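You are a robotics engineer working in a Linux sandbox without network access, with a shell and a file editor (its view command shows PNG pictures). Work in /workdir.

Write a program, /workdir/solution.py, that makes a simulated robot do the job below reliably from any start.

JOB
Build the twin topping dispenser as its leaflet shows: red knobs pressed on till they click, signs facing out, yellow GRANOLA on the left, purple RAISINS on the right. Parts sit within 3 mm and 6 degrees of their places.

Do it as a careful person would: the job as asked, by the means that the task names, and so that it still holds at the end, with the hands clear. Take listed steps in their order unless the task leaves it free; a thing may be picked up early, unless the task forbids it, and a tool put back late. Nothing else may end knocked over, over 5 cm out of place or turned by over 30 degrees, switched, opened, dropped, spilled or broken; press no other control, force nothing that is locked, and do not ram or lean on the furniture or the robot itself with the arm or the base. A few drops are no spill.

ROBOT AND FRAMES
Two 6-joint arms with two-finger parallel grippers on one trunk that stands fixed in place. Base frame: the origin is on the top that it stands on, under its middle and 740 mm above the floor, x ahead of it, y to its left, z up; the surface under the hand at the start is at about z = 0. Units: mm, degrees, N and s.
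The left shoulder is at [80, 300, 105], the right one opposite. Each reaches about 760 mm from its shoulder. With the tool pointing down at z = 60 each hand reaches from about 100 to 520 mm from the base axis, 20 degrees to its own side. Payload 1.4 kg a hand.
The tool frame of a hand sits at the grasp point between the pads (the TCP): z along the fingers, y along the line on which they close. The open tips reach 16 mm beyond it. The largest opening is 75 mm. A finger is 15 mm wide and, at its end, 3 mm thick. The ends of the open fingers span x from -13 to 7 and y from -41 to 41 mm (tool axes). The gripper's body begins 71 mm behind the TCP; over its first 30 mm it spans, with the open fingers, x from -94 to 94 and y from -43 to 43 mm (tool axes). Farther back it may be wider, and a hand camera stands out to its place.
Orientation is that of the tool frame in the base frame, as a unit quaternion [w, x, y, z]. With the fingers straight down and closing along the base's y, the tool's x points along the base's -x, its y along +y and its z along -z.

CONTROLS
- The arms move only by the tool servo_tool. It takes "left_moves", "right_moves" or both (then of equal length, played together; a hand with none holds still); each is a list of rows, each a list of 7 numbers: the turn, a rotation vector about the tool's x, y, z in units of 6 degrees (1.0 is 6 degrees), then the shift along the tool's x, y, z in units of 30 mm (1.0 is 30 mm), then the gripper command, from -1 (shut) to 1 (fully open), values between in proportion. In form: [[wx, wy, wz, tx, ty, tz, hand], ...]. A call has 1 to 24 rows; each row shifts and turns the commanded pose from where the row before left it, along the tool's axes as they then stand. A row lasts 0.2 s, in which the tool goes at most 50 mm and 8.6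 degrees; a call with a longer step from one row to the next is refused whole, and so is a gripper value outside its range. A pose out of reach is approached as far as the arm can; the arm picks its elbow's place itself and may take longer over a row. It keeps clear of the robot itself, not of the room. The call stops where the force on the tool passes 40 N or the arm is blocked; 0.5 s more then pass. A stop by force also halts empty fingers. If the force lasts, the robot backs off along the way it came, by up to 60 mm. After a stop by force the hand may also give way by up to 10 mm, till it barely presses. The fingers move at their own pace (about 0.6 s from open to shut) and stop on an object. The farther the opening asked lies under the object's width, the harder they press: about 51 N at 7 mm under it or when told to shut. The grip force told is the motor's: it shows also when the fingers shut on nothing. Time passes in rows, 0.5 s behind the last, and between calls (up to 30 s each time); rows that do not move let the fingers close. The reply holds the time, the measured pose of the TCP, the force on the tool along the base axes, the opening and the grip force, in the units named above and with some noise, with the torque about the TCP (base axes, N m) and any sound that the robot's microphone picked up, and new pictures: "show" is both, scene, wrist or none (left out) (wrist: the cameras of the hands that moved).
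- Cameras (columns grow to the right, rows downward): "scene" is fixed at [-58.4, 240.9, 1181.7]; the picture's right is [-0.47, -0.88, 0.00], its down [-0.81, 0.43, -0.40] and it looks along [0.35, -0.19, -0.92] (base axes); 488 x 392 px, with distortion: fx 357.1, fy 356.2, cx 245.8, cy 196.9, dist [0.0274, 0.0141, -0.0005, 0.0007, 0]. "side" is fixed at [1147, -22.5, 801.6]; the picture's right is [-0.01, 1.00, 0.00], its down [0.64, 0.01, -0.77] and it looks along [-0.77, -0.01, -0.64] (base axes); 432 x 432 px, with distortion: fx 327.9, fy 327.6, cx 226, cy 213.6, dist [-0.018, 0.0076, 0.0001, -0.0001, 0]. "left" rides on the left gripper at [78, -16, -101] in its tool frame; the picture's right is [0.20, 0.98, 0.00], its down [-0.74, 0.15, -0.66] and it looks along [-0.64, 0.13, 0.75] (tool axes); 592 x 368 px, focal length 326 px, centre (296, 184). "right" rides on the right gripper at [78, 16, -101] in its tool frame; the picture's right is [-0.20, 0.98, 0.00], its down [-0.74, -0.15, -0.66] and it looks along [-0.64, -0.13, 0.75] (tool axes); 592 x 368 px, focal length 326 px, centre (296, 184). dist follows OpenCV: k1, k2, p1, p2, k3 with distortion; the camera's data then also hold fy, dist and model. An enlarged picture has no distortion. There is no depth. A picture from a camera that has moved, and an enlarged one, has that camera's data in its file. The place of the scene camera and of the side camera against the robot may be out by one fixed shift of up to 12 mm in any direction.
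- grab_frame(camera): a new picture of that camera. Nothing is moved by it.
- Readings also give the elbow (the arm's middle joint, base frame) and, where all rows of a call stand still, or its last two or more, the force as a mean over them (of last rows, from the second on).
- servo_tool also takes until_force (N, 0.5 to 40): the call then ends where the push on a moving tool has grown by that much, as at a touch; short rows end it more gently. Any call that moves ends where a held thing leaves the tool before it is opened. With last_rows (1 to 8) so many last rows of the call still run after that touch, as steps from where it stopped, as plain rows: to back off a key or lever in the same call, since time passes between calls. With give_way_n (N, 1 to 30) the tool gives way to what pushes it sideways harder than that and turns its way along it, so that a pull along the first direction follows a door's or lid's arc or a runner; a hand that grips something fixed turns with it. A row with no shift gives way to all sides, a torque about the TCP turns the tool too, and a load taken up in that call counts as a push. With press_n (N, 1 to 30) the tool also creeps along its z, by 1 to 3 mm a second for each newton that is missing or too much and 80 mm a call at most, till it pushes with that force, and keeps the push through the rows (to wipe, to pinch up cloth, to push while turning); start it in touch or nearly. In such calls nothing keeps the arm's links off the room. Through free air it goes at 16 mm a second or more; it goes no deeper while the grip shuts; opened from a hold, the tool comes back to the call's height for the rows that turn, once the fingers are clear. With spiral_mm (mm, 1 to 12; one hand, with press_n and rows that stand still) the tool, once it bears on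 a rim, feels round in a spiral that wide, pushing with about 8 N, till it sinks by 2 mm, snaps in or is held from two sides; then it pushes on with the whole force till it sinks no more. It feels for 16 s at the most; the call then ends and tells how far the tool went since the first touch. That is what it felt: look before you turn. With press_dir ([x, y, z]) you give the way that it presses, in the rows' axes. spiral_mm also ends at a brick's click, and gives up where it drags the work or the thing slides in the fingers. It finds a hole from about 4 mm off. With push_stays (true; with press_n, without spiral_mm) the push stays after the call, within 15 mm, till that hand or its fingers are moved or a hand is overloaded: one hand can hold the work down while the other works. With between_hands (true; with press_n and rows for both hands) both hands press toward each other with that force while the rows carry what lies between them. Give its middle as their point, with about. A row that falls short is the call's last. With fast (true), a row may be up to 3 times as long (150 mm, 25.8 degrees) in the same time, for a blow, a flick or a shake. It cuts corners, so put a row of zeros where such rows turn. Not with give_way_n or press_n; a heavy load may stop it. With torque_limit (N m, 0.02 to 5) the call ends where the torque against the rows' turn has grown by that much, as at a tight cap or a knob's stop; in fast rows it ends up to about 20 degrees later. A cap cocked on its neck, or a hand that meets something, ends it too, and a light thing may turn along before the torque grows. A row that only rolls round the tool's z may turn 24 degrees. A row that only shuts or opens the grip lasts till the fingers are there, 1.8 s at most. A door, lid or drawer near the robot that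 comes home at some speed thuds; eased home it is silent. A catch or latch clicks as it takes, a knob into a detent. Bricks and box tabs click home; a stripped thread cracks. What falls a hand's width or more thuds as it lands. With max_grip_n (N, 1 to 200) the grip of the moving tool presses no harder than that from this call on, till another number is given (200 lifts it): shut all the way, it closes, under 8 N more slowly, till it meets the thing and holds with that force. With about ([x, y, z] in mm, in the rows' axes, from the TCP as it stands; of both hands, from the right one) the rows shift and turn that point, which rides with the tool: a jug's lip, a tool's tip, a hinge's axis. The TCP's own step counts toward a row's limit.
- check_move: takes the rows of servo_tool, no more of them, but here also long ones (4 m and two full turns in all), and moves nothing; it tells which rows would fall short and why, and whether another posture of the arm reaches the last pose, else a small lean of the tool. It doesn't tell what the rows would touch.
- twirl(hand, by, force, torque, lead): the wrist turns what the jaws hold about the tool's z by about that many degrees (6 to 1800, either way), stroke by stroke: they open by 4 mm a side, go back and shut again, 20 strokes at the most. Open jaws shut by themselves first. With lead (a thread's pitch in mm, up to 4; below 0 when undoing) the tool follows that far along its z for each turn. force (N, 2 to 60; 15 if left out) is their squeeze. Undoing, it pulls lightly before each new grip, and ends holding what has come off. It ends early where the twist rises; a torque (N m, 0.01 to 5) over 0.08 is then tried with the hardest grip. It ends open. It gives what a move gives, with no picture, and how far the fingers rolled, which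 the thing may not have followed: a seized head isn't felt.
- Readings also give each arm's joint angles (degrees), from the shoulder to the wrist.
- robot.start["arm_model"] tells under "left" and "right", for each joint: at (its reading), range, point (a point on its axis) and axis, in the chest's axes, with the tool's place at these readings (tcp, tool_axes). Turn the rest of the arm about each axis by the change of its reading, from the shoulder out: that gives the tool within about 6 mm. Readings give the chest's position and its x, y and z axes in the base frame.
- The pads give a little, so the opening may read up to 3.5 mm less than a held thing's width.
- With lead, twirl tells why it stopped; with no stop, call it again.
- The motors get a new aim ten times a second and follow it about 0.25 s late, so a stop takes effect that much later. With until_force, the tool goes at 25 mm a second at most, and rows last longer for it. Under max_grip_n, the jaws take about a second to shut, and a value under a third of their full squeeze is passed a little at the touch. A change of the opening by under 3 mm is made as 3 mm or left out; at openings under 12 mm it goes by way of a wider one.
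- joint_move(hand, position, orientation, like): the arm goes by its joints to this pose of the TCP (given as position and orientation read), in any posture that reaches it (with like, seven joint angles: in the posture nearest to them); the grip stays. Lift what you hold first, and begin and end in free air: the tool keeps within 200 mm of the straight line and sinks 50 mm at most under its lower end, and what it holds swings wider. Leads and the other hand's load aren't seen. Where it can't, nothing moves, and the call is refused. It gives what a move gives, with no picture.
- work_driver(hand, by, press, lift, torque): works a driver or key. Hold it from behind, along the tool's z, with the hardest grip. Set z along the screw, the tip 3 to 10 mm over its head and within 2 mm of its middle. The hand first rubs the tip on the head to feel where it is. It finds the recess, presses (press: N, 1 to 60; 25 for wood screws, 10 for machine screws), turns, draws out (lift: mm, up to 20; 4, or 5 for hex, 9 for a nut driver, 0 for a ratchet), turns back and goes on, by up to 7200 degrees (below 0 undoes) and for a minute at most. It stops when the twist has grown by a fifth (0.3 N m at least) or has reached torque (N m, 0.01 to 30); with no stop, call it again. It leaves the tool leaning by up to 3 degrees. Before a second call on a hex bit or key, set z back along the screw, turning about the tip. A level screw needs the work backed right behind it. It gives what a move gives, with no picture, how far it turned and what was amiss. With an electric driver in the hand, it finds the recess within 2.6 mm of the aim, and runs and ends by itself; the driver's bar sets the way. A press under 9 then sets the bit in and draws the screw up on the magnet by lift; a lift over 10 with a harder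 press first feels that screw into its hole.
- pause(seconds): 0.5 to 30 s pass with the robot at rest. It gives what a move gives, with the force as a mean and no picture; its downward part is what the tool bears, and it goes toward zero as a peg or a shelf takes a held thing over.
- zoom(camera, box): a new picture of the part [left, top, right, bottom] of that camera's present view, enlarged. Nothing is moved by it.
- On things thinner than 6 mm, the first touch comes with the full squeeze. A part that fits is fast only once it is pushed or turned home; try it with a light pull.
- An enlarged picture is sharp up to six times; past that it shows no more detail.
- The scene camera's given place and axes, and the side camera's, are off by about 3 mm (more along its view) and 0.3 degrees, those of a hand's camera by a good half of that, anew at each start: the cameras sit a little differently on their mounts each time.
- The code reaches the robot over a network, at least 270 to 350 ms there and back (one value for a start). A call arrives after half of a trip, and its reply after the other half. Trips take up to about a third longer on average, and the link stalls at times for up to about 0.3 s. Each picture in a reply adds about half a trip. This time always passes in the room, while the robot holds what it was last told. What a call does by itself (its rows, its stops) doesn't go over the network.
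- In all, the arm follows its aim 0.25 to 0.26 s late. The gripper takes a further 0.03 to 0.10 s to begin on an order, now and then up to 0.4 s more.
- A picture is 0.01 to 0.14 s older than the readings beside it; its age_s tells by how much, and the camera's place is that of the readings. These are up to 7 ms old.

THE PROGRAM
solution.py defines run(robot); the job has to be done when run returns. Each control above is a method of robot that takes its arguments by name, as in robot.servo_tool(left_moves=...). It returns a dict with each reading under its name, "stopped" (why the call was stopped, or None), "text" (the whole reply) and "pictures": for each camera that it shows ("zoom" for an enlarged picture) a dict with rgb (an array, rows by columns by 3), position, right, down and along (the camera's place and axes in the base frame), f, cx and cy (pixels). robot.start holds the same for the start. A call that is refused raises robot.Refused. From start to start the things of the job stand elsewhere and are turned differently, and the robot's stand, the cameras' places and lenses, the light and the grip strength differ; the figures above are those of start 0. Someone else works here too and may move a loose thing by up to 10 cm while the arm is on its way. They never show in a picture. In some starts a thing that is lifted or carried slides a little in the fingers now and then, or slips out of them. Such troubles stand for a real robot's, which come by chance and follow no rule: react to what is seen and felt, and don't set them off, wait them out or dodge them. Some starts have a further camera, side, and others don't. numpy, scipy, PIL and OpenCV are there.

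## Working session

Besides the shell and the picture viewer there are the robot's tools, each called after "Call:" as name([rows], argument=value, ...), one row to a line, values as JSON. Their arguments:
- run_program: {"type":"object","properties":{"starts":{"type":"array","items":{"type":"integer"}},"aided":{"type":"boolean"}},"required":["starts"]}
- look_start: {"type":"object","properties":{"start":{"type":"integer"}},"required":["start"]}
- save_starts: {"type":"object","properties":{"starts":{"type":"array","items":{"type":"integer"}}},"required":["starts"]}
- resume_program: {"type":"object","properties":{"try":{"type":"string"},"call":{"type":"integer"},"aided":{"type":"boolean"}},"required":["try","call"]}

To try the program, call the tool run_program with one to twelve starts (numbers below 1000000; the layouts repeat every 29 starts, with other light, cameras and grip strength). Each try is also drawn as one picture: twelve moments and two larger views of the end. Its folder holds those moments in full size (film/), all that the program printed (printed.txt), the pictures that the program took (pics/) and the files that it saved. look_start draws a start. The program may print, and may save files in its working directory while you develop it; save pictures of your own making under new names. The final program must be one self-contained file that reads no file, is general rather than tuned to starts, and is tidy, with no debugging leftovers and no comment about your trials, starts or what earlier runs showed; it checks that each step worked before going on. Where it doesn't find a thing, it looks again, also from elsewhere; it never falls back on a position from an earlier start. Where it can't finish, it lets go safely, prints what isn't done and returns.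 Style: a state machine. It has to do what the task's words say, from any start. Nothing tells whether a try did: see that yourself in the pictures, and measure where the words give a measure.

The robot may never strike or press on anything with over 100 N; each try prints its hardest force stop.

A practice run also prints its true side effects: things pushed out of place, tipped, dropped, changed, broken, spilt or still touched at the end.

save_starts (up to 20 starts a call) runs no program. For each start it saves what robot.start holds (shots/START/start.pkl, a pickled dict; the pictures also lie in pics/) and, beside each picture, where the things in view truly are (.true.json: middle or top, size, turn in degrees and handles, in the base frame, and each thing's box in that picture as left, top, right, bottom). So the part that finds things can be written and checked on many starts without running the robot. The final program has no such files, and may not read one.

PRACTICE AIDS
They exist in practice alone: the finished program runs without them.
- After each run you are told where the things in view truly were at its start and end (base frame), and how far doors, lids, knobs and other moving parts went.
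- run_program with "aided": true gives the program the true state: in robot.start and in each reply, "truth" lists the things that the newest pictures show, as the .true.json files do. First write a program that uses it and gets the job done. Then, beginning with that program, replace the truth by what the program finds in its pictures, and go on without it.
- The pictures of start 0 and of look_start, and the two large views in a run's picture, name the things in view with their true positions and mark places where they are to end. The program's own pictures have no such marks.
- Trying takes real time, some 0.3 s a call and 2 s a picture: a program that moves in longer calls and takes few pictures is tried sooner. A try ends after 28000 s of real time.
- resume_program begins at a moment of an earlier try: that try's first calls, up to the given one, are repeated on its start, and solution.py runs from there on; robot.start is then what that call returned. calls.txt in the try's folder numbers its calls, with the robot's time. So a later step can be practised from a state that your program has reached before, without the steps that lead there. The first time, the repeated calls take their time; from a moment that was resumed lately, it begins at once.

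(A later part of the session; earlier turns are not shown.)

View /workdir/v/a.png

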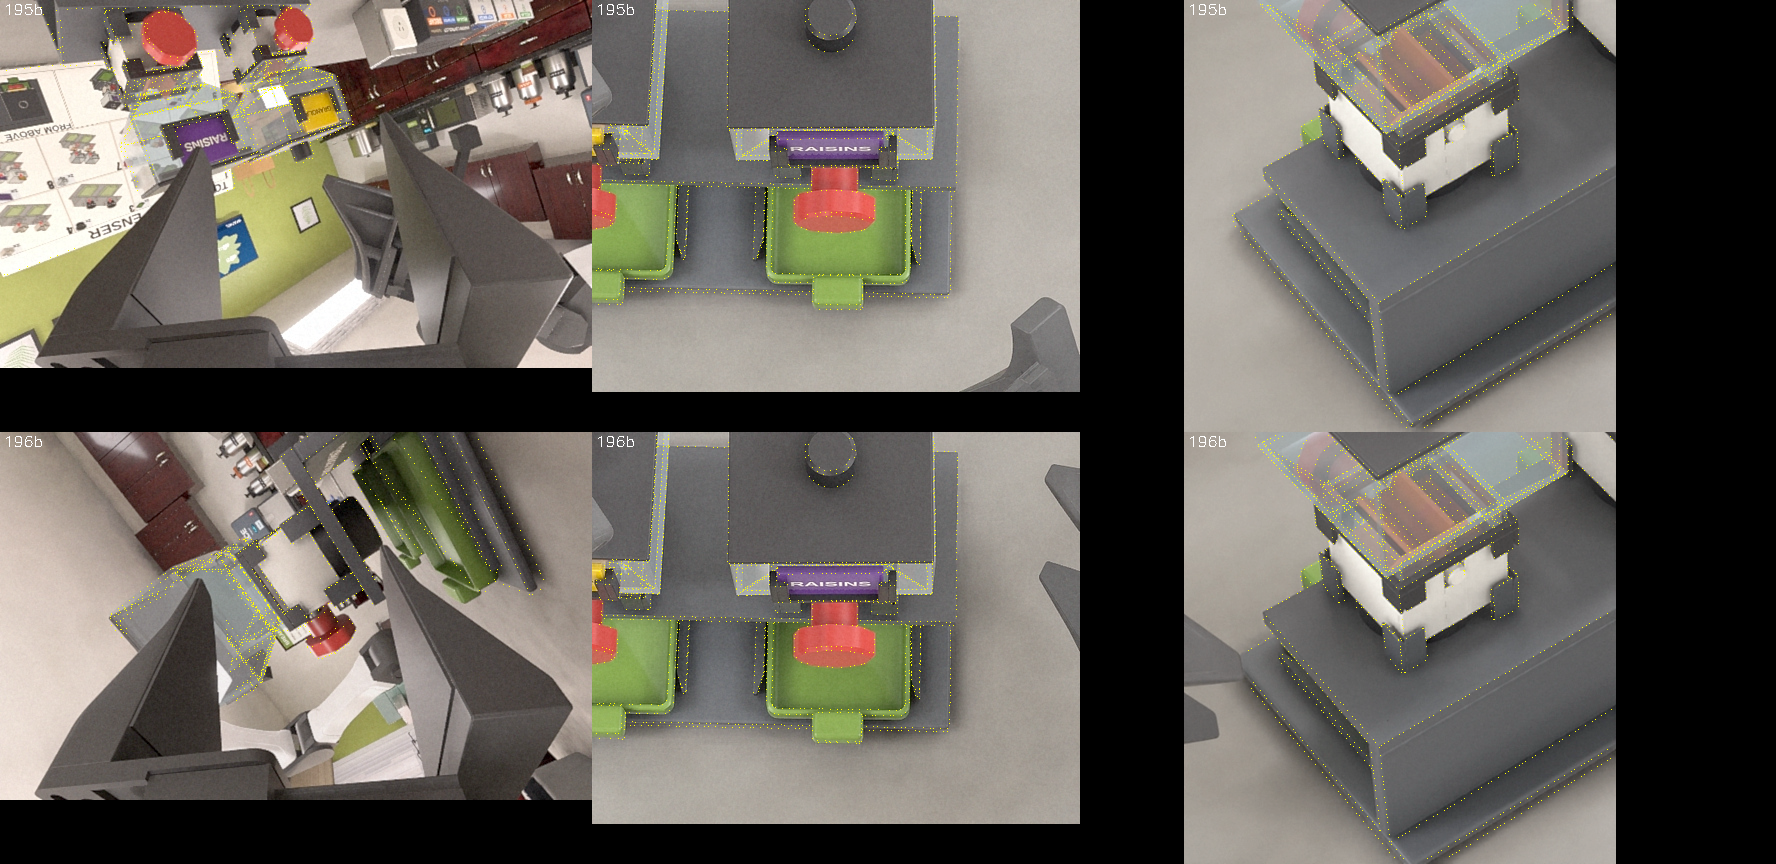

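```bash
cd /workdir; cat src/j_job.py
```

```text
# ---------------------------------------------------------------- the job

ASIDE = np.array([135.0, 12, 35, 10, 0, 0])
HOME = np.array([60.0, -15, 68, 55, 0, 0])
CRAMPED, PATIENCE, MISHAPS = 14.0, 160, 16
LETTERED, BLOCKED, BUTTED = 2.2, 7.0, 2.8
WALLWARD = 2.5 * Y
SWAY = 7 * turns(Z, 8)[:, :2, 0]
PROBES = ((0, 0), (0, 0), (1.1, 0.6), (-1.1, -0.6), (-1.1, 1.1), (1.1, -1.1), (2, 0), (-2, 0), (0, 2), (0, -2))


def outward(arm, q):
    return q * (SIDE[arm.name], 1, 1, 1, 1, 1)


class Job:
    """The state machine: each state does one step, checks it and gives the state that comes next."""

    def __init__(self, robot):
        self.rig = Rig(robot)
        self.bench = Bench(self.rig)
        self.sight = Sight(self.bench)
        self.arms = list(self.rig.arms.values())
        self.state, self.move, self.station, self.hold = self.wake, None, None, None
        self.calibrated, self.stage, self.probes, self.most, self.idle, self.mishaps, self.fumbles = False, 0, 0, 0, 0, 0, 0
        self.blind_spots, self.reviews, self.presses, self.weight, self.misreads, self.snaps = [], 0, 0, 0, 0, np.inf

    def step(self):
        placed = sum(t.station is not None for t in self.bench.things) if self.state == self.choose else 0
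        if placed > self.most:
            self.most, self.idle, self.mishaps, self.bench.taboo = placed, 0, 0, []
        self.idle += 1
        if self.idle > PATIENCE or self.mishaps > MISHAPS:
            self.state = self.give_up
        if self.snapped and self.state != self.recover:
            self.state = self.leave_knob
        try:
            self.state = self.state()
        except Exception as setback:
            self.note(setback)
            self.state = self.recover

    def note(self, setback):
        print(f"{self.state.__name__}: {setback}")
        self.trouble, self.mishaps, self.fumbles = setback, self.mishaps + 1, self.fumbles + 1
        if not isinstance(setback, Lost) and self.state in (self.approach, self.grasp, self.carry, self.set_down, self.line_up,
                                                            self.insert, self.press, self.withdraw, self.shove):
            self.bench.taboo.append((self.move.arm, self.move.arm.goal))

    @property
    def carrier(self):
        return next((arm for arm in self.arms if arm.load is not None), None)

    @property
    def snapped(self):
        return bool(self.carrier) and self.carrier.load.kind.name == "knob" and self.rig.snaps > self.snaps

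    # -------- ways of moving

    def other(self, arm):
        return self.rig.arms[OTHER[arm.name]]

    def make_way(self, arm, postures):
        """Send the other arm home if it stands where this one has to go."""
        other = self.other(arm)
        balls = arm.balls(np.array(postures), WIDEST).reshape(-1, 4)
        for retreat in (HOME, ASIDE):
            if ball_gaps(balls, other.balls(other.q, other.gap)).min() < 55:
                self.travel(other, outward(other, retreat))

    def set_opening(self, arm, opening):
        """Have the fingers go to an opening with the next move, leaving a tight spot first."""
        before, room = arm.opening, ROOMY
        for arm.opening in np.linspace(before, opening, 5)[1:]:
            room = min(room, self.bench.room(arm, arm.goal[None])[0])
        if opening != before and room < 8:
            arm.opening = before
            self.travel(arm, lifted(arm.goal, VIA_POSTURES[1], 1))
        arm.opening = float(opening)

    def route(self, arm, goal):
        try:
            return self.bench.route(arm, goal)
        except Setback:
            other = self.other(arm)
            self.rig.move({other: self.bench.route(other, outward(other, HOME))})
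            return self.bench.route(arm, goal)

    def travel(self, arm, goal):
        self.rig.move({arm: self.route(arm, goal)})

    def posture(self, arm, tool):
        q = arm.solve(tool)
        if leeway(q) < 0:
            raise Setback(f"the {arm.name} arm doesn't reach")
        return q

    def arrive(self, arm, tool, check):
        """Travel to a pose, stopping a hand's width short of it to check that nothing has moved."""
        path = np.vstack([arm.goal, paced(arm, [arm.goal, *self.route(arm, self.posture(arm, tool))], 10)])
        left = np.linalg.norm(arm.frames(path)[:, 6, :3, 3] - tool[:3, 3], axis=1)
        stop = max(np.flatnonzero(left > 110), default=0)
        if stop:
            self.rig.move({arm: path[1:stop + 1]})
            self.rig.settle(arm, 3, 1)
        before = {t: t.pose for t in self.bench.things if t is not arm.load}
        check()
        if any(apart(pose, t.pose)[0] > 8 or apart(pose, t.pose)[1] > 10 for t, pose in before.items()):
            return False
        self.rig.move({arm: path[stop + 1:]}, 18)
        return True

    def watch(self, arm, postures, points):
        """Let the other arm look at the points from across this arm's own line of sight."""
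        other = self.other(arm)
        own_line = unit((arm.frames(postures[-1])[6] @ arm.camera.local)[:3, 3] - points.mean(0))
        q = self.bench.vantage(other, points, 220, 720,
                               lambda lines: -2 * (lines @ own_line) ** 2 - 1.5 * np.abs(lines[:, 2] - 0.35), postures)[1]
        if norm(q - other.goal) > 0.1:
            self.travel(other, q)
        self.make_way(arm, postures)

    def face(self, points, near, far, liking):
        """Bring the camera of whichever free arm does it best before the points. Gives that arm."""
        options = [(*self.bench.vantage(arm, points, near, far, liking), arm) for arm in self.arms if arm.load is None]
        cost, q, arm = min(options, key=lambda option: option[0])
        if np.isfinite(cost):
            self.set_opening(arm, WIDEST)
            self.travel(arm, q)
        return arm

    # -------- finding the parts

    def wake(self):
        self.rig.move({arm: [lifted(arm.q, VIA_POSTURES[0], 1), outward(arm, HOME), outward(arm, ASIDE)] for arm in self.arms})
        return self.survey

    def survey(self):
        """With the arms out of the way, find the things that are new or no longer where they were."""
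        for arm in self.arms:
            goal = outward(arm, ASIDE if arm.load is None else HOME)
            if norm(arm.goal - goal) > 1:
                self.travel(arm, goal)
        points = table_points(40)
        view = self.sight.overview = self.rig.panorama("scene", np.vstack([points, points[points[:, 0] > 500] + 260 * Z]), 0.8)
        if self.bench.things:
            fit = self.sight.follow_stand(self.sight.fit([view]))
            fit.undo()
            for thing in fit.things[:]:
                least = 0.3 if thing.kind.holds or thing.kind.name == "stand" else PRESENT
                if thing.parent is None and fit.seen[thing] > 12 and fit.support[thing] < least * thing.kind.clarity:
                    self.sight.forget(thing)
        self.sight.find(view)
        self.sight.fit([view]).accept()
        self.sight.chart()
        hidden = points[~view.shows(points + 15 * Z) & (ball_gaps(np.c_[points, np.full(len(points), 25)], FURNITURE) > 0)]
        near = hidden[np.argsort(np.linalg.norm(hidden - (250, 0, 0), axis=1))]
        self.blind_spots = [t.middle * (1, 1, 0) for t in self.bench.lost] + list(near[:len(near) // 2]) + list(table_points(230))
        if self.carrier and not self.carrier.load.carried:
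            self.carrier.load = None
        if not self.calibrated:
            return self.calibrate
        if self.carrier:
            return self.carry if self.carrier.load in self.bench.things and self.fumbles < 3 else self.lay_aside
        return self.choose

    def search(self):
        """Look for what is missing from close by: where it was, where the scene camera is blind, and then all over."""
        if not self.blind_spots:
            raise Setback(f"no {' and no '.join(self.sight.missing())} is to be seen")
        spot = self.blind_spots.pop(0)
        arm = self.face(spot + 45 * COMPASS + 15 * Z, 260, 480, lambda lines: 2 * lines[:, 2])
        view = self.rig.view(arm.name)
        self.sight.accept(self.sight.fit([view]))
        self.sight.find(view)
        self.sight.chart()
        spots = np.reshape(self.blind_spots, (-1, 3))
        seen = [k for k in unhidden(view, spots + 15 * Z, self.sight.hiders()) if norm(spots[k] - spot) < 130]
        self.blind_spots = list(np.delete(spots, seen, 0))
        return self.choose

    def confirm(self):
        """Look from close by at a thing that so far was only seen from afar."""
        thing = next(t for t in self.bench.things if not t.proven)
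        if thing.station is not None:
            return self.examine(thing, np.zeros(3))
        arm = self.face(apply(thing.pose, thing.shape.skin), 150 + thing.shape.radius, 320 + 2 * thing.shape.radius,
                        lambda lines: -2 * np.abs(lines[:, 2] - 0.7))
        if thing.fell:
            self.sight.reconsider(self.rig.view(arm.name), thing)
        self.sight.look(thing, arm)
        if not self.sight.convinces(thing):
            raise Lost(thing)
        thing.proven = True
        return self.choose

    def read_signs(self):
        """Tell the lettered face of each sign from the plain one."""
        sign = next(t for t in self.bench.things if t.unread)
        face = apply(sign.pose, np.array([(x, y, z) for x in (-18, 0, 18) for y in (-3, 3) for z in (16, 30)], float))
        arm = self.face(face, 130, 360, lambda lines: 8 * np.minimum(np.abs(lines @ sign.pose[:3, 1]), 0.65))
        self.sight.look(sign, arm)
        side, streaks = self.sight.lettering(arm.name, sign)
        if streaks is None:
            self.misreads += 1
            if self.misreads < 4:
                return self.choose
            print(f"the {sign.kind.name} sign can't be read; its face toward the robot is taken for the front")
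            side, streaks = -np.sign(sign.pose[:3, 1] @ (X - Z)), np.inf
        if (streaks > LETTERED) == (side > 0):
            sign.pose = sign.pose @ HALF_TURN
        sign.unread, self.misreads = False, 0
        return self.choose

    def calibrate(self):
        """Each arm learns where its hand truly is by looking at the things from postures that differ widely."""
        for arm in self.arms:
            near = sorted(self.bench.things, key=lambda t: norm(t.middle - arm.shoulder[:3, 3] - 250 * X))[:8]
            point, done = np.mean([t.middle for t in near], axis=0), []
            postures, eyes = self.bench.viewpoints(arm, point, 300, 600)
            postures = postures[(eyes[:, 2] > 230) & (np.abs(postures[:, 0]) < 100)][:400]
            postures = postures[(self.bench.room(arm, postures) > 35) & (arm.balls(postures, WIDEST)[:, :-LINK_COUNT, 2].min(1) > 150)]
            for _ in range(8):
                spread = [np.linalg.norm(postures - q, axis=1) for q in done] or [-np.linalg.norm(postures - lifted(postures, VIA_POSTURES[0], 1) * (1, 1, 1, 1, 0, 0), axis=1)]
                best = np.argmax(np.min(spread, axis=0))
                self.travel(arm, postures[best])
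                view = self.rig.view(arm.name)
                fit = self.sight.fit([view])
                if sum(fit.support[t] * fit.seen[t] for t in fit.things) > 0.3 * sum(fit.seen.values()) + 20:
                    self.sight.accept(fit)
                    done.append(postures[best])
                    for thing in [t for t in fit.things if fit.seen[t] > 15]:
                        self.sight.audit([view], thing)
                    self.sight.find(view)
                else:
                    fit.undo()
                postures = np.delete(postures, best, 0)
                if len(done) == 4:
                    break
            self.travel(arm, outward(arm, HOME))
        for camera in self.rig.fixed:
            view = self.rig.view(camera, self.sight.middles() + 60 * Z)
            self.sight.fit([view]).accept()
        self.sight.chart()
        self.calibrated = True
        return self.choose

    # -------- bringing a part

    def open_seats(self):
        """The kinds and stations of the first step that isn't done."""
        for step in STEPS:
            seats = [(name, k) for k, name in enumerate(step) if not any(t.station == k for t in self.bench.all(name))]
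            if seats:
                return seats
        return []

    def choose(self):
        self.bench.busy, self.fumbles = np.zeros((0, 3)), 0
        for thing in self.bench.things if self.bench.all("stand") else []:
            if thing.station is not None and thing.kind.name in ("pan", *BASES) and not self.sits(thing):
                return self.plan_shove(thing) if thing.kind.name == "pan" else self.examine(thing, np.zeros(3))
        seats = self.open_seats()
        if not seats and "stand" not in self.sight.missing():
            return self.review
        needed = {"stand", *(name for name, _ in seats)} if not self.blind_spots else {*STOCK} - {"leaflet", "rack"}
        if needed & {*self.sight.missing()}:
            return self.search
        if not all(t.proven for t in self.bench.things):
            return self.confirm
        if seats[0][0] in SIGNS and any(t.unread for t in self.bench.things):
            return self.read_signs
        rescue = seats == [("hopper", 0), ("hopper", 1)] and plan_rescue(self.bench)
        if rescue:
            self.move, self.station = rescue, None
            return self.approach if self.permitted(taking=True) else self.choose
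        moves = {(thing, station): plan_move(self.bench, thing, station)
                 for name, station in seats for thing in self.bench.all(name) if thing.station is None}

        def total(pair, foresee=False):
            """The cost of this move and of the one that is then left, for which the first part may be in the way."""
            later = [(t, s) for t, s in moves if t is not pair[0] and s != pair[1]]
            with self.bench.supposing(*pair):
                costs = [(plan_move(self.bench, *other) if foresee else moves[other]).cost for other in later]
            return min(moves[pair].cost, 999) + 0.99 * min(costs + [99]) - 0.5 * pair[0].relays * (len(moves) > 1)

        totals = {}
        for pair in sorted(moves, key=total):
            if total(pair) < min(totals.values(), default=np.inf) - 2:
                totals[pair] = total(pair, foresee=True)
        thing, self.station = min(totals, key=totals.get)
        self.move = moves[thing, self.station]
        return self.begin(lambda: plan_move(self.bench, thing, self.station), self.approach, self.choose)

    def begin(self, plan, onward, again):
        """Go on with the planned move, or first with one that makes room for it."""
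        thing = self.move.thing
        if self.move.cost > CRAMPED:
            clearing = plan_clearing(self.bench, plan, self.move.cost, thing, self.station)
            if clearing:
                self.move, self.station, onward = clearing, None, self.approach
< truncated lines 305-407 >
...lse self.set_down

    def let_go(self, parent, pose):
        arm, thing, out = self.move.arm, self.move.thing, self.move.target.out
        arm.load, thing.station, self.snaps = None, self.move.target.station, np.inf
        thing.ride_on(parent, pose)
        self.sight.unsettle(thing)
        self.rig.grip(arm, spare(self.move.width, True))
        tool = arm.frames(arm.goal)[6]
        self.rig.line(arm, moved(tool, STAND_OFF * backward(tool, out)))

    def set_down(self):
        arm, thing = self.move.arm, self.move.thing
        self.rig.settle(arm, 1.5, 2)
        self.check_load()
        self.rig.line(arm, self.tool_at(np.zeros(3)))
        self.rig.settle(arm, 1.0, 1)
        pose = self.place(np.zeros(3))
        thing.relays, thing.tumbled = thing.relays + 1, thing.tumbled and pose[2, 2] < 0.9
        self.let_go(None, moved(pose, (thing.pose - pose)[:3, 3] * (1, 1, 0)))
        self.sight.look(thing, arm)
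        return self.choose

    def lose(self, arm):
        thing, arm.load = arm.load, None
        thing.ride_on(None, thing.pose)
        self.sight.forget(thing)

    def lay_aside(self):
        """Put down a part that can't be put in as it is held, and find it anew."""
        arm = self.carrier
        tool = plan_drop(self.bench, arm)
        self.travel(arm, self.posture(arm, moved(tool, STAND_OFF * Z)))
        self.rig.line(arm, tool)
        self.lose(arm)
        self.rig.grip(arm, spare(arm.gap))
        self.rig.line(arm, moved(tool, STAND_OFF * backward(tool)))
        return self.survey

    # -------- putting it in

    def miss(self, offset):
        """How far the leading end of the carried part is off an offset of its way, as a share of its play."""
        thing = self.move.thing
        place = thing.kind.twin(self.place(offset), thing.pose)
        error = apply(thing.pose, thing.kind.lead) - apply(place, thing.kind.lead)
        error = np.abs(error @ self.bench.stand.pose[:3, :3]).max(0)
        return max((error / thing.kind.play).max(), apart(thing.pose, place)[1] / 3)

    def shortfall(self, offset):
        return (self.move.thing.pose - self.place(offset))[:3, 3] @ self.move.target.out

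    def line_up(self):
        """Go to the next point of the way and correct by sight, most closely at the last one before the seat."""
        arm, thing, way = self.move.arm, self.move.thing, self.move.way
        last, offset = self.stage == len(way) - 3, way[self.stage]
        if last:
            offset = offset + self.aside()
        for within in (0.55, 0.65, 0.75, 0.85, 1.0, 1.1, 1.2, 1.5, 1.8) if last else (3, 3, 3, 4, 4):
            self.rig.line(arm, self.tool_at(offset))
            if arm.stray() > BLOCKED and self.stage:
                return self.withdraw
            self.rig.settle(arm, within * min(thing.kind.play), 2)
            self.check_load(afar=True)
            self.check_base()
            if self.miss(offset) < within:
                self.stage += not last
                return self.insert if last else self.line_up
        raise Setback(f"the {thing.kind.name} doesn't come into line")

    def check_base(self, nudged=False):
        """Make sure that the part on which the carried one is to sit is still in its own seat."""
        base = self.bench.base_of(self.move.thing.kind, self.station)
        if base and base.kind.name in BASES and (nudged or not base.proven):
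            base.pose = base.kind.twin(self.bench.seat(base.kind, base.station), base.pose)
            self.sight.unsettle(base)
            self.sight.look(base, self.move.arm, afar=True)
            base.proven = True
            if not nudged and not self.sits(base):
                raise Setback(f"the {base.kind.name} seems out of its seat")

    def aside(self):
        """After a miss, the part is tried a little off the line that the pictures give."""
        u, v = PROBES[self.probes]
        name = self.move.thing.kind.name
        return u * (0.8 if name in SIGNS else 1) * X + v * (Z if name == "knob" else 0.5 * Y if name in SIGNS else Y)

    def insert(self):
        """Go just inside the base part, and on if nothing holds the part back. A sign slides down the hopper's wall."""
        arm, name, way = self.move.arm, self.move.thing.kind.name, self.move.way
        inside = way[-2] + self.aside()
        if name in SIGNS:
            inside = inside + WALLWARD * min(1 + self.probes, 2)
            self.rig.line(arm, self.tool_at(inside + way[-3] - way[-2]), 6)
        self.rig.line(arm, self.tool_at(inside), 6)
        self.rig.settle(arm, 1.2, 1)
        if name in SIGNS:
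            self.check_base(nudged=True)
        elif self.shortfall(inside) > 1.8:
            self.check_load(afar=True)
        if self.shortfall(inside) > BUTTED or name == "knob" and arm.lag() > BUTTED:
            return self.withdraw
        self.rig.line(arm, self.tool_at(way[-1]), 6)
        self.rig.settle(arm, 1.2, 3 if name in ("pan", "knob") else int(name not in SIGNS))
        if name == "knob":
            return self.withdraw if arm.lag() > 1.3 * BUTTED else self.brace
        return self.release

    def brace(self):
        """Hold the stand down with the free hand, if that gets there."""
        arm, other = self.move.arm, self.other(self.move.arm)
        self.set_opening(other, 0)
        self.hold, self.weight = None, 0
        for tool, tip, force in itertools.islice(plan_brace(self.bench, arm, arm.goal, self.station), 6):
            q = other.solve(tool)
            if not self.rig.allows(other, np.array([q, q - force * other.bend(q, tip)[:, 2]]), 0):
                continue
            try:
                route = self.bench.route(other, self.posture(other, moved(tool, STAND_OFF * Z)))
            except Setback:
                continue
            self.rig.move({other: route})
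            self.rig.settle(other, 2, 1)
            self.sight.look(self.bench.stand, other)
            self.rig.line(other, moved(tool, -2 * Z))
            self.hold = Push(other, tip)
            for share in (0.3, 0.7, 1):
                self.weight = share * force if self.rig.bear(self.hold, -share * force * Z) else self.weight
            break
        return self.press

    def press(self):
        """Push the knob harder and harder, swaying the push, till it snaps. The push slants down, which keeps the
        housing in its seat, and more so if nothing holds the stand; it is flattened where the robot won't go so low."""
        arm, knob, axes = self.move.arm, self.move.thing, self.bench.stand.pose[:3, :3]
        push, start = Push(arm, apply(knob.pose, (6 + 5 * (self.presses % 3)) * Z)), self.shortfall(np.zeros(3))
        thrusts = [unit(axes @ (THRUST * (1, 1, slant))) for slant in (1.5, 1.2, 1, 0.85)[2 * (self.weight > 10):]]
        sways = [*SWAY / (1 + self.presses % 3) @ [axes[:, 0], cross(axes[:, 0], thrusts[0])], np.zeros(3)]
        with contextlib.suppress(Setback):
            for force in np.arange(6, 43, 2.8):
                if not any(self.rig.bear(push, force * thrust, sways if force > 18 else ()) for thrust in thrusts) \
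                        or self.snapped or norm(arm.force) > min(26 + 3 * self.presses, 34) or self.shortfall(np.zeros(3)) < start - 16:
                    break
        self.rig.relax(push)
        if self.hold:
            self.rig.relax(self.hold)
            self.rig.line(self.hold.arm, moved(self.hold.arm.frames(self.hold.rest)[6], STAND_OFF * Z))
        self.sight.unsettle(self.bench.stand)
        if self.snapped:
            return self.leave_knob
        self.presses += 1
        self.check_load(afar=True)
        self.rig.line(arm, self.tool_at(self.move.way[self.stage]))
        if self.presses % 3 == 0:
            raise Setback("the knob doesn't snap")
        return self.carry

    def leave_knob(self):
        """A knob that has snapped is never taken again, for its wheel would come with it."""
        with contextlib.suppress(Setback):
            self.sight.look(self.move.thing, self.move.arm, afar=True)
            self.rig.line(self.move.arm, self.tool_at(np.zeros(3)))
        self.presses = 0
        self.let_go(self.bench.stand, self.place(np.zeros(3)))
        return self.choose

    def withdraw(self):
        """Take the part back, to try it a little aside."""
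        arm, way = self.move.arm, self.move.way
        if self.shortfall(way[self.stage]) > 2 and self.stage:
            self.stage -= 1
        arm.trim = 0.5 * arm.trim
        self.rig.line(arm, self.tool_at(way[self.stage]))
        if self.move.thing.kind.name in SIGNS:
            self.check_base(nudged=True)
        self.probes += 1
        if self.probes == len(PROBES):
            raise Setback(f"the {self.move.thing.kind.name} doesn't go in")
        return self.line_up

    def release(self):
        thing, stand = self.move.thing, self.bench.stand
        place = moved(self.bench.seat(thing.kind, self.station), stand.pose[:3, :3] @ np.minimum(self.move.way[-1], 0))
        self.let_go(stand, thing.kind.twin(place, thing.pose))
        return self.inspect

    def sits(self, thing):
        seat = self.bench.seat(thing.kind, thing.station)
        way, angle = apart(thing.kind.twin(thing.pose, seat), seat)
        return thing.stuck or (way < 7 and angle < 9 if thing.kind.name in SIGNS else way < 2.6 and angle < 4.5)

    def inspect(self):
        """Look whether the part sits; if that isn't plain, look again from another side."""
        arm, thing = self.move.arm, self.move.thing
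        thing.proven = False
        if self.sight.look(thing, arm, afar=True).evidence(thing) < 12 or not self.sits(thing):
            return self.examine(thing, unit(arm.camera.pose[:3, 3] - thing.middle))
        return self.judge(thing)

    def examine(self, thing, own_line):
        arm = self.face(apply(thing.pose, thing.shape.skin), 180, 450,
                        lambda lines: -2 * (lines @ own_line) ** 2 - 1.5 * np.abs(lines[:, 2] - 0.35))
        self.sight.unsettle(thing)
        self.sight.look(thing, arm, afar=True)
        return self.judge(thing)

    def judge(self, thing):
        """A part that doesn't sit is taken up again, but a pan that lies in its rails is pushed home."""
        seat = self.bench.seat(thing.kind, thing.station)
        error = twist(inv(seat) @ thing.kind.twin(thing.pose, seat))
        thing.proven = True
        if not self.sits(thing):
            if thing.kind.name != "pan" or np.abs(error[[0, 1, 2, 3, 5]]).max() > 2.5:
                thing.station = None
        return self.choose

    def shortness(self, pan):
        return -(inv(self.bench.seat(pan.kind, pan.station)) @ pan.pose)[1, 3]

    def plan_shove(self, pan):
        def plan():
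            return plan_push(self.bench, pan, pan.station, self.shortness(pan))

        self.move, self.station = plan(), pan.station
        return self.begin(plan, self.shove, self.choose)

    def shove(self):
        arm, pan, way = self.move.arm, self.move.thing, self.move.way
        tools = self.way_tools(self.move.hold)
        self.make_way(arm, [self.posture(arm, tools[1])])
        self.set_opening(arm, NARROWEST)
        if not self.arrive(arm, tools[0], lambda: self.sight.look(pan, arm)):
            return self.choose
        self.rig.settle(arm, 1.5, 2)
        self.sight.look(pan, arm)
        for offset in (way[1], way[-1] + 3 * Y):
            self.rig.line(arm, self.place(offset) @ self.move.hold, 6)
            self.rig.settle(arm, 1.5, 3)
        pan.pose = self.place(np.zeros(3))
        self.sight.unsettle(pan)
        for offset in (way[1], way[0]):
            self.rig.line(arm, self.place(offset) @ self.move.hold)
        return self.inspect

    # -------- setbacks and the end

    def back_off(self, arm):
        """Stop pressing on whatever holds the arm back, and come away from it: back along the trail, or else upward."""
        if arm.load is None and arm.gap > arm.opening + 1:
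            arm.opening = float(spare(arm.gap))
        trail, tool = np.array([*arm.trail, arm.q]), arm.frames(arm.q)[6]
        places = arm.reading_at(trail)[:, :3, 3]
        nearest = np.argmin(np.linalg.norm(places[:-1] - places[-1], axis=1)) if arm.trail else 0
        back = trail[nearest::-1]
        way = np.cumsum(np.linalg.norm(np.diff(places[nearest::-1], axis=0, prepend=places[-1:]), axis=1))
        free = self.bench.room(arm, back) > 6
        ways = [back[:np.argmax(np.r_[(way > least) & free | (way > 55 + least), True]) + 1] for least in (15, 45)] \
            + [arm.solve(moved(tool, 40 * out)[None]) for out in (Z, backward(tool))] + [[lifted(arm.q, VIA_POSTURES[1], 0.3)]]
        for way in [w for w in ways if np.isfinite(w).all()]:
            arm.goal, arm.trim = arm.q, np.zeros(6)
            try:
                self.rig.grip(arm, arm.opening)
                self.rig.move({arm: way}, CREEP, slack=25)
                break
            except Setback as setback:
                print(f"back_off: {setback}")
        arm.jolted = False

    def recover(self):
        arm, carrier = self.move.arm if self.move else None, self.carrier
        if carrier and carrier.gap < 1:
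            self.lose(carrier)
        elif self.snapped:
            return self.leave_knob
        elif isinstance(self.trouble, Lost):
            self.sight.forget(self.trouble.thing)
        for each in self.arms:
            each.trim = np.zeros(6)
            if each.jolted or each is arm and self.bench.room(each, each.q[None])[0] < 6:
                self.back_off(each)
        return self.survey

    def review(self):
        """Look over the parts that could have been nudged since they were put in."""
        self.reviews += 1
        for station in range(2):
            parts = [t for t in self.bench.things if t.station == station and t.kind.name in ("pan", "hopper", "cover")]
            front = -self.bench.stand.pose[:3, 1]
            arm = self.face(np.vstack([apply(t.pose, t.shape.skin[:12]) for t in parts]), 330, 650,
                            lambda lines: 2 * lines @ unit(front + 0.5 * Z))
            for thing in parts:
                self.sight.look(thing, arm, afar=True)
                if not self.sits(thing) and self.reviews < 3:
                    self.move, self.station = None, station
                    return self.examine(thing, unit(arm.camera.pose[:3, 3] - thing.middle))
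        return self.finish

    def give_up(self):
        seats = self.open_seats()
        print(f"not done: {', '.join(name for name, _ in seats)} and the steps that follow" if seats else "not checked to the end")
        for step in [self.lay_aside] * bool(self.carrier) + [self.finish]:
            try:
                step()
            except Exception as setback:
                self.note(setback)

    def finish(self):
        for arm in self.arms:
            self.travel(arm, outward(arm, HOME))


def run(robot):
    job = Job(robot)
    while job.state:
        job.step()
```

```bash
cd /workdir; ls src tools; wc -l src/*; cat tools/sub.py; cat tools/mk.sh; cat tools/build.sh
```

```text
src:
a_base.py
b_shape.py
c_models.py
d_vision.py
e_arm.py
f_rig.py
g_kinds.py
h_plan.py
i_sight.py
j_job.py

tools:
all29.sh
armdata.pkl
build.sh
c1.py
conf.txt
dev.py
dims.json
fake.py
fall.py
fn.sh
harness.py
ld.py
lib.py
lk.py
mk.sh
mont.py
pv.py
sm.sh
sub.py
t1.py
t2.py
t3.py
t4.py
t5.py
t6.py
t7.py
t8.py
t9.py
tl.sh
truth.pkl
w1.py
w2.py
w3.py
w4.py
x1.py
x2.py
x3.py
x4.py
x5.py
   125 src/a_base.py
   168 src/b_shape.py
   134 src/c_models.py
   347 src/d_vision.py
   229 src/e_arm.py
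   225 src/f_rig.py
   161 src/g_kinds.py
   515 src/h_plan.py
   337 src/i_sight.py
   720 src/j_job.py
  2961 total
def sub(p,old,new,end=None):
    p='/workdir/'+p if '/' in p else __import__('glob').glob('/workdir/src/%s_*.py'%p)[0]
    s=open(p).read()
    assert old in s,'NOT FOUND: '+old
    i=s.index(old);j=i+len(old) if end is None else (len(s) if end=='' else s.index(end,i))
    open(p,'w').write(s[:i]+new+s[j:])
#!/bin/bash
# dev build: tools/mk.sh "conf dict" [experiment.py]
cd /workdir; echo "${1:-{\}}" > tools/conf.txt; cat src/[a-y]_*.py tools/dev.py tools/harness.py $2 > solution.py; python -m py_compile solution.py
#!/bin/bash
cat "$@" > /workdir/solution.py
```

```bash
cd /workdir; sed -n 298,412p src/j_job.py
```

```text
        """Go on with the planned move, or first with one that makes room for it."""
        thing = self.move.thing
        if self.move.cost > CRAMPED:
            clearing = plan_clearing(self.bench, plan, self.move.cost, thing, self.station)
            if clearing:
                self.move, self.station, onward = clearing, None, self.approach
        if not np.isfinite(self.move.cost) and thing.parent is self.bench.stand:
            print(f"the {thing.kind.name} may not sit well, and no hand gets at it")
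            thing.station, thing.stuck = self.station, True
            return again
        if not np.isfinite(self.move.cost):
            thing.proven, thing.fell = False, True
            raise Setback(f"no hand can bring the {thing.kind.name} to its place")
        return onward if self.permitted(onward == self.approach) else again

    def permitted(self, taking):
        move = self.move
        source = [moved(move.thing.pose, offset) @ move.hold for offset in LIFT[0, [0, -1]]]
        return self.allowed(self.way_tools(move.hold)) and (not taking or self.allowed(source))

    def way_tools(self, hold):
        return [self.place(offset) @ hold for offset in self.move.way]

    def allowed(self, tools):
        """Ask the robot about poses of the hand, and about some around the last; what it refuses is shunned."""
        arm, margin = self.move.arm, max(6 - len(self.bench.taboo) // 2, 0)
        postures = arm.solve(np.array([*tools, *(moved(tools[-1], margin * step) for step in (X, Y, -X, -Y, -Z))]))
        if self.rig.allows(arm, postures[leeway(postures) > -9], spare(self.move.width)):
            return True
        self.bench.taboo.append((arm, postures[len(tools) - 1]))
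        return False

    def approach(self):
        arm, thing = self.move.arm, self.move.thing
        tool = thing.pose @ self.move.hold
        self.make_way(arm, [self.posture(arm, tool)])
        self.set_opening(arm, spare(self.move.width))
        if not self.arrive(arm, moved(tool, STAND_OFF * backward(tool)), lambda: self.sight.look(thing, arm)):
            return self.choose
        self.rig.settle(arm, 2, 1)
        self.sight.look(thing, arm)
        way, angle = apart(tool, thing.pose @ self.move.hold)
        return self.grasp if way < 10 and angle < 10 else self.choose

    def grasp(self):
        arm, thing, hold = self.move.arm, self.move.thing, self.move.hold
        tool, thing.handled = thing.pose @ hold, True
        self.rig.line(arm, moved(tool, 16 * backward(tool)))
        self.rig.line(arm, tool)
        if arm.lag() > 6:
            raise Setback("the fingers met something")
        self.rig.settle(arm, 1.0, 2)
        self.rig.grip(arm, 0)
        miss = twist(shift(-PAD) @ inv(arm.hand.pose) @ thing.pose @ hold @ shift(PAD)) * (0, 1, 0, 1, 0, 1)
        gap = arm.gap
        if gap < 0.5 or not -4 < gap + 1.5 - self.move.width < 6.5:
            self.rig.grip(arm, spare(max(gap, self.move.width)))
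            raise Setback(f"the fingers shut to {gap} mm")
        self.move.width = max(self.move.width, gap + 1.5)
        arm.load, lift = thing, LIFT[0, 0] if thing.parent is None else self.bench.stand.pose[:3, :3] @ thing.kind.ways[0, -3]
        thing.station, thing.stuck = None, False
        thing.ride_on(arm.hand, arm.hand.pose @ shift(PAD) @ untwist(miss) @ shift(-PAD) @ inv(hold))
        self.sight.unsettle(thing)
        self.rig.line(arm, moved(tool, lift))
        return self.carry

    def check_load(self, afar=False):
        arm = self.carrier
        if abs(arm.gap + 1.5 - self.move.width) > 7:
            raise Lost(arm.load)
        before = arm.load.local
        self.sight.look(arm.load, arm, afar)
        if apart(before, arm.load.local)[1] > 60:
            raise Setback(f"the {arm.load.kind.name} is held the other way round")

    def place(self, offset):
        """Where the carried part is to be at an offset of its way."""
        site = self.move.target
        if site.station is None:
            return moved(site.pose @ self.move.twin, offset)
        return moved(self.bench.seat(site.thing.kind, site.station) @ self.move.twin, self.bench.stand.pose[:3, :3] @ offset)

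    def tool_at(self, offset):
        return self.place(offset) @ inv(self.move.thing.local)

    def carry(self):
        arm, thing = self.carrier, self.carrier.load
        self.check_load()
        base = self.bench.base_of(thing.kind, self.station) if thing.kind.base in BASES else None
        if (thing.kind.name, self.station) not in self.open_seats() or base and not self.sits(base):
            self.station = None
        move = plan_move(self.bench, thing, self.station, arm, self.move.width, self.move.cost + 3)
        if not np.isfinite(move.cost):
            return self.lay_aside
        self.move = move
        if not self.allowed(self.way_tools(inv(thing.local))):
            return self.carry
        self.stage, self.probes, self.snaps = 0, 0, self.rig.snaps
        postures, seated = [self.posture(arm, self.tool_at(offset)) for offset in self.move.way[:-2]], self.move.target.station is not None
        if seated:
            self.watch(arm, postures, apply(self.place(self.move.way[-3]), thing.shape.skin))
        else:
            self.make_way(arm, postures)
        way, angle = apart(thing.pose, self.place(self.move.way[-3]))
        if seated and way < 15 and angle < 15:
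            self.stage = len(self.move.way) - 3
        elif not self.arrive(arm, self.tool_at(self.move.way[0]), self.check_load):
            return self.carry
        return self.line_up if seated else self.set_down

    def let_go(self, parent, pose):
        arm, thing, out = self.move.arm, self.move.thing, self.move.target.out
        arm.load, thing.station, self.snaps = None, self.move.target.station, np.inf
        thing.ride_on(parent, pose)
        self.sight.unsettle(thing)
```

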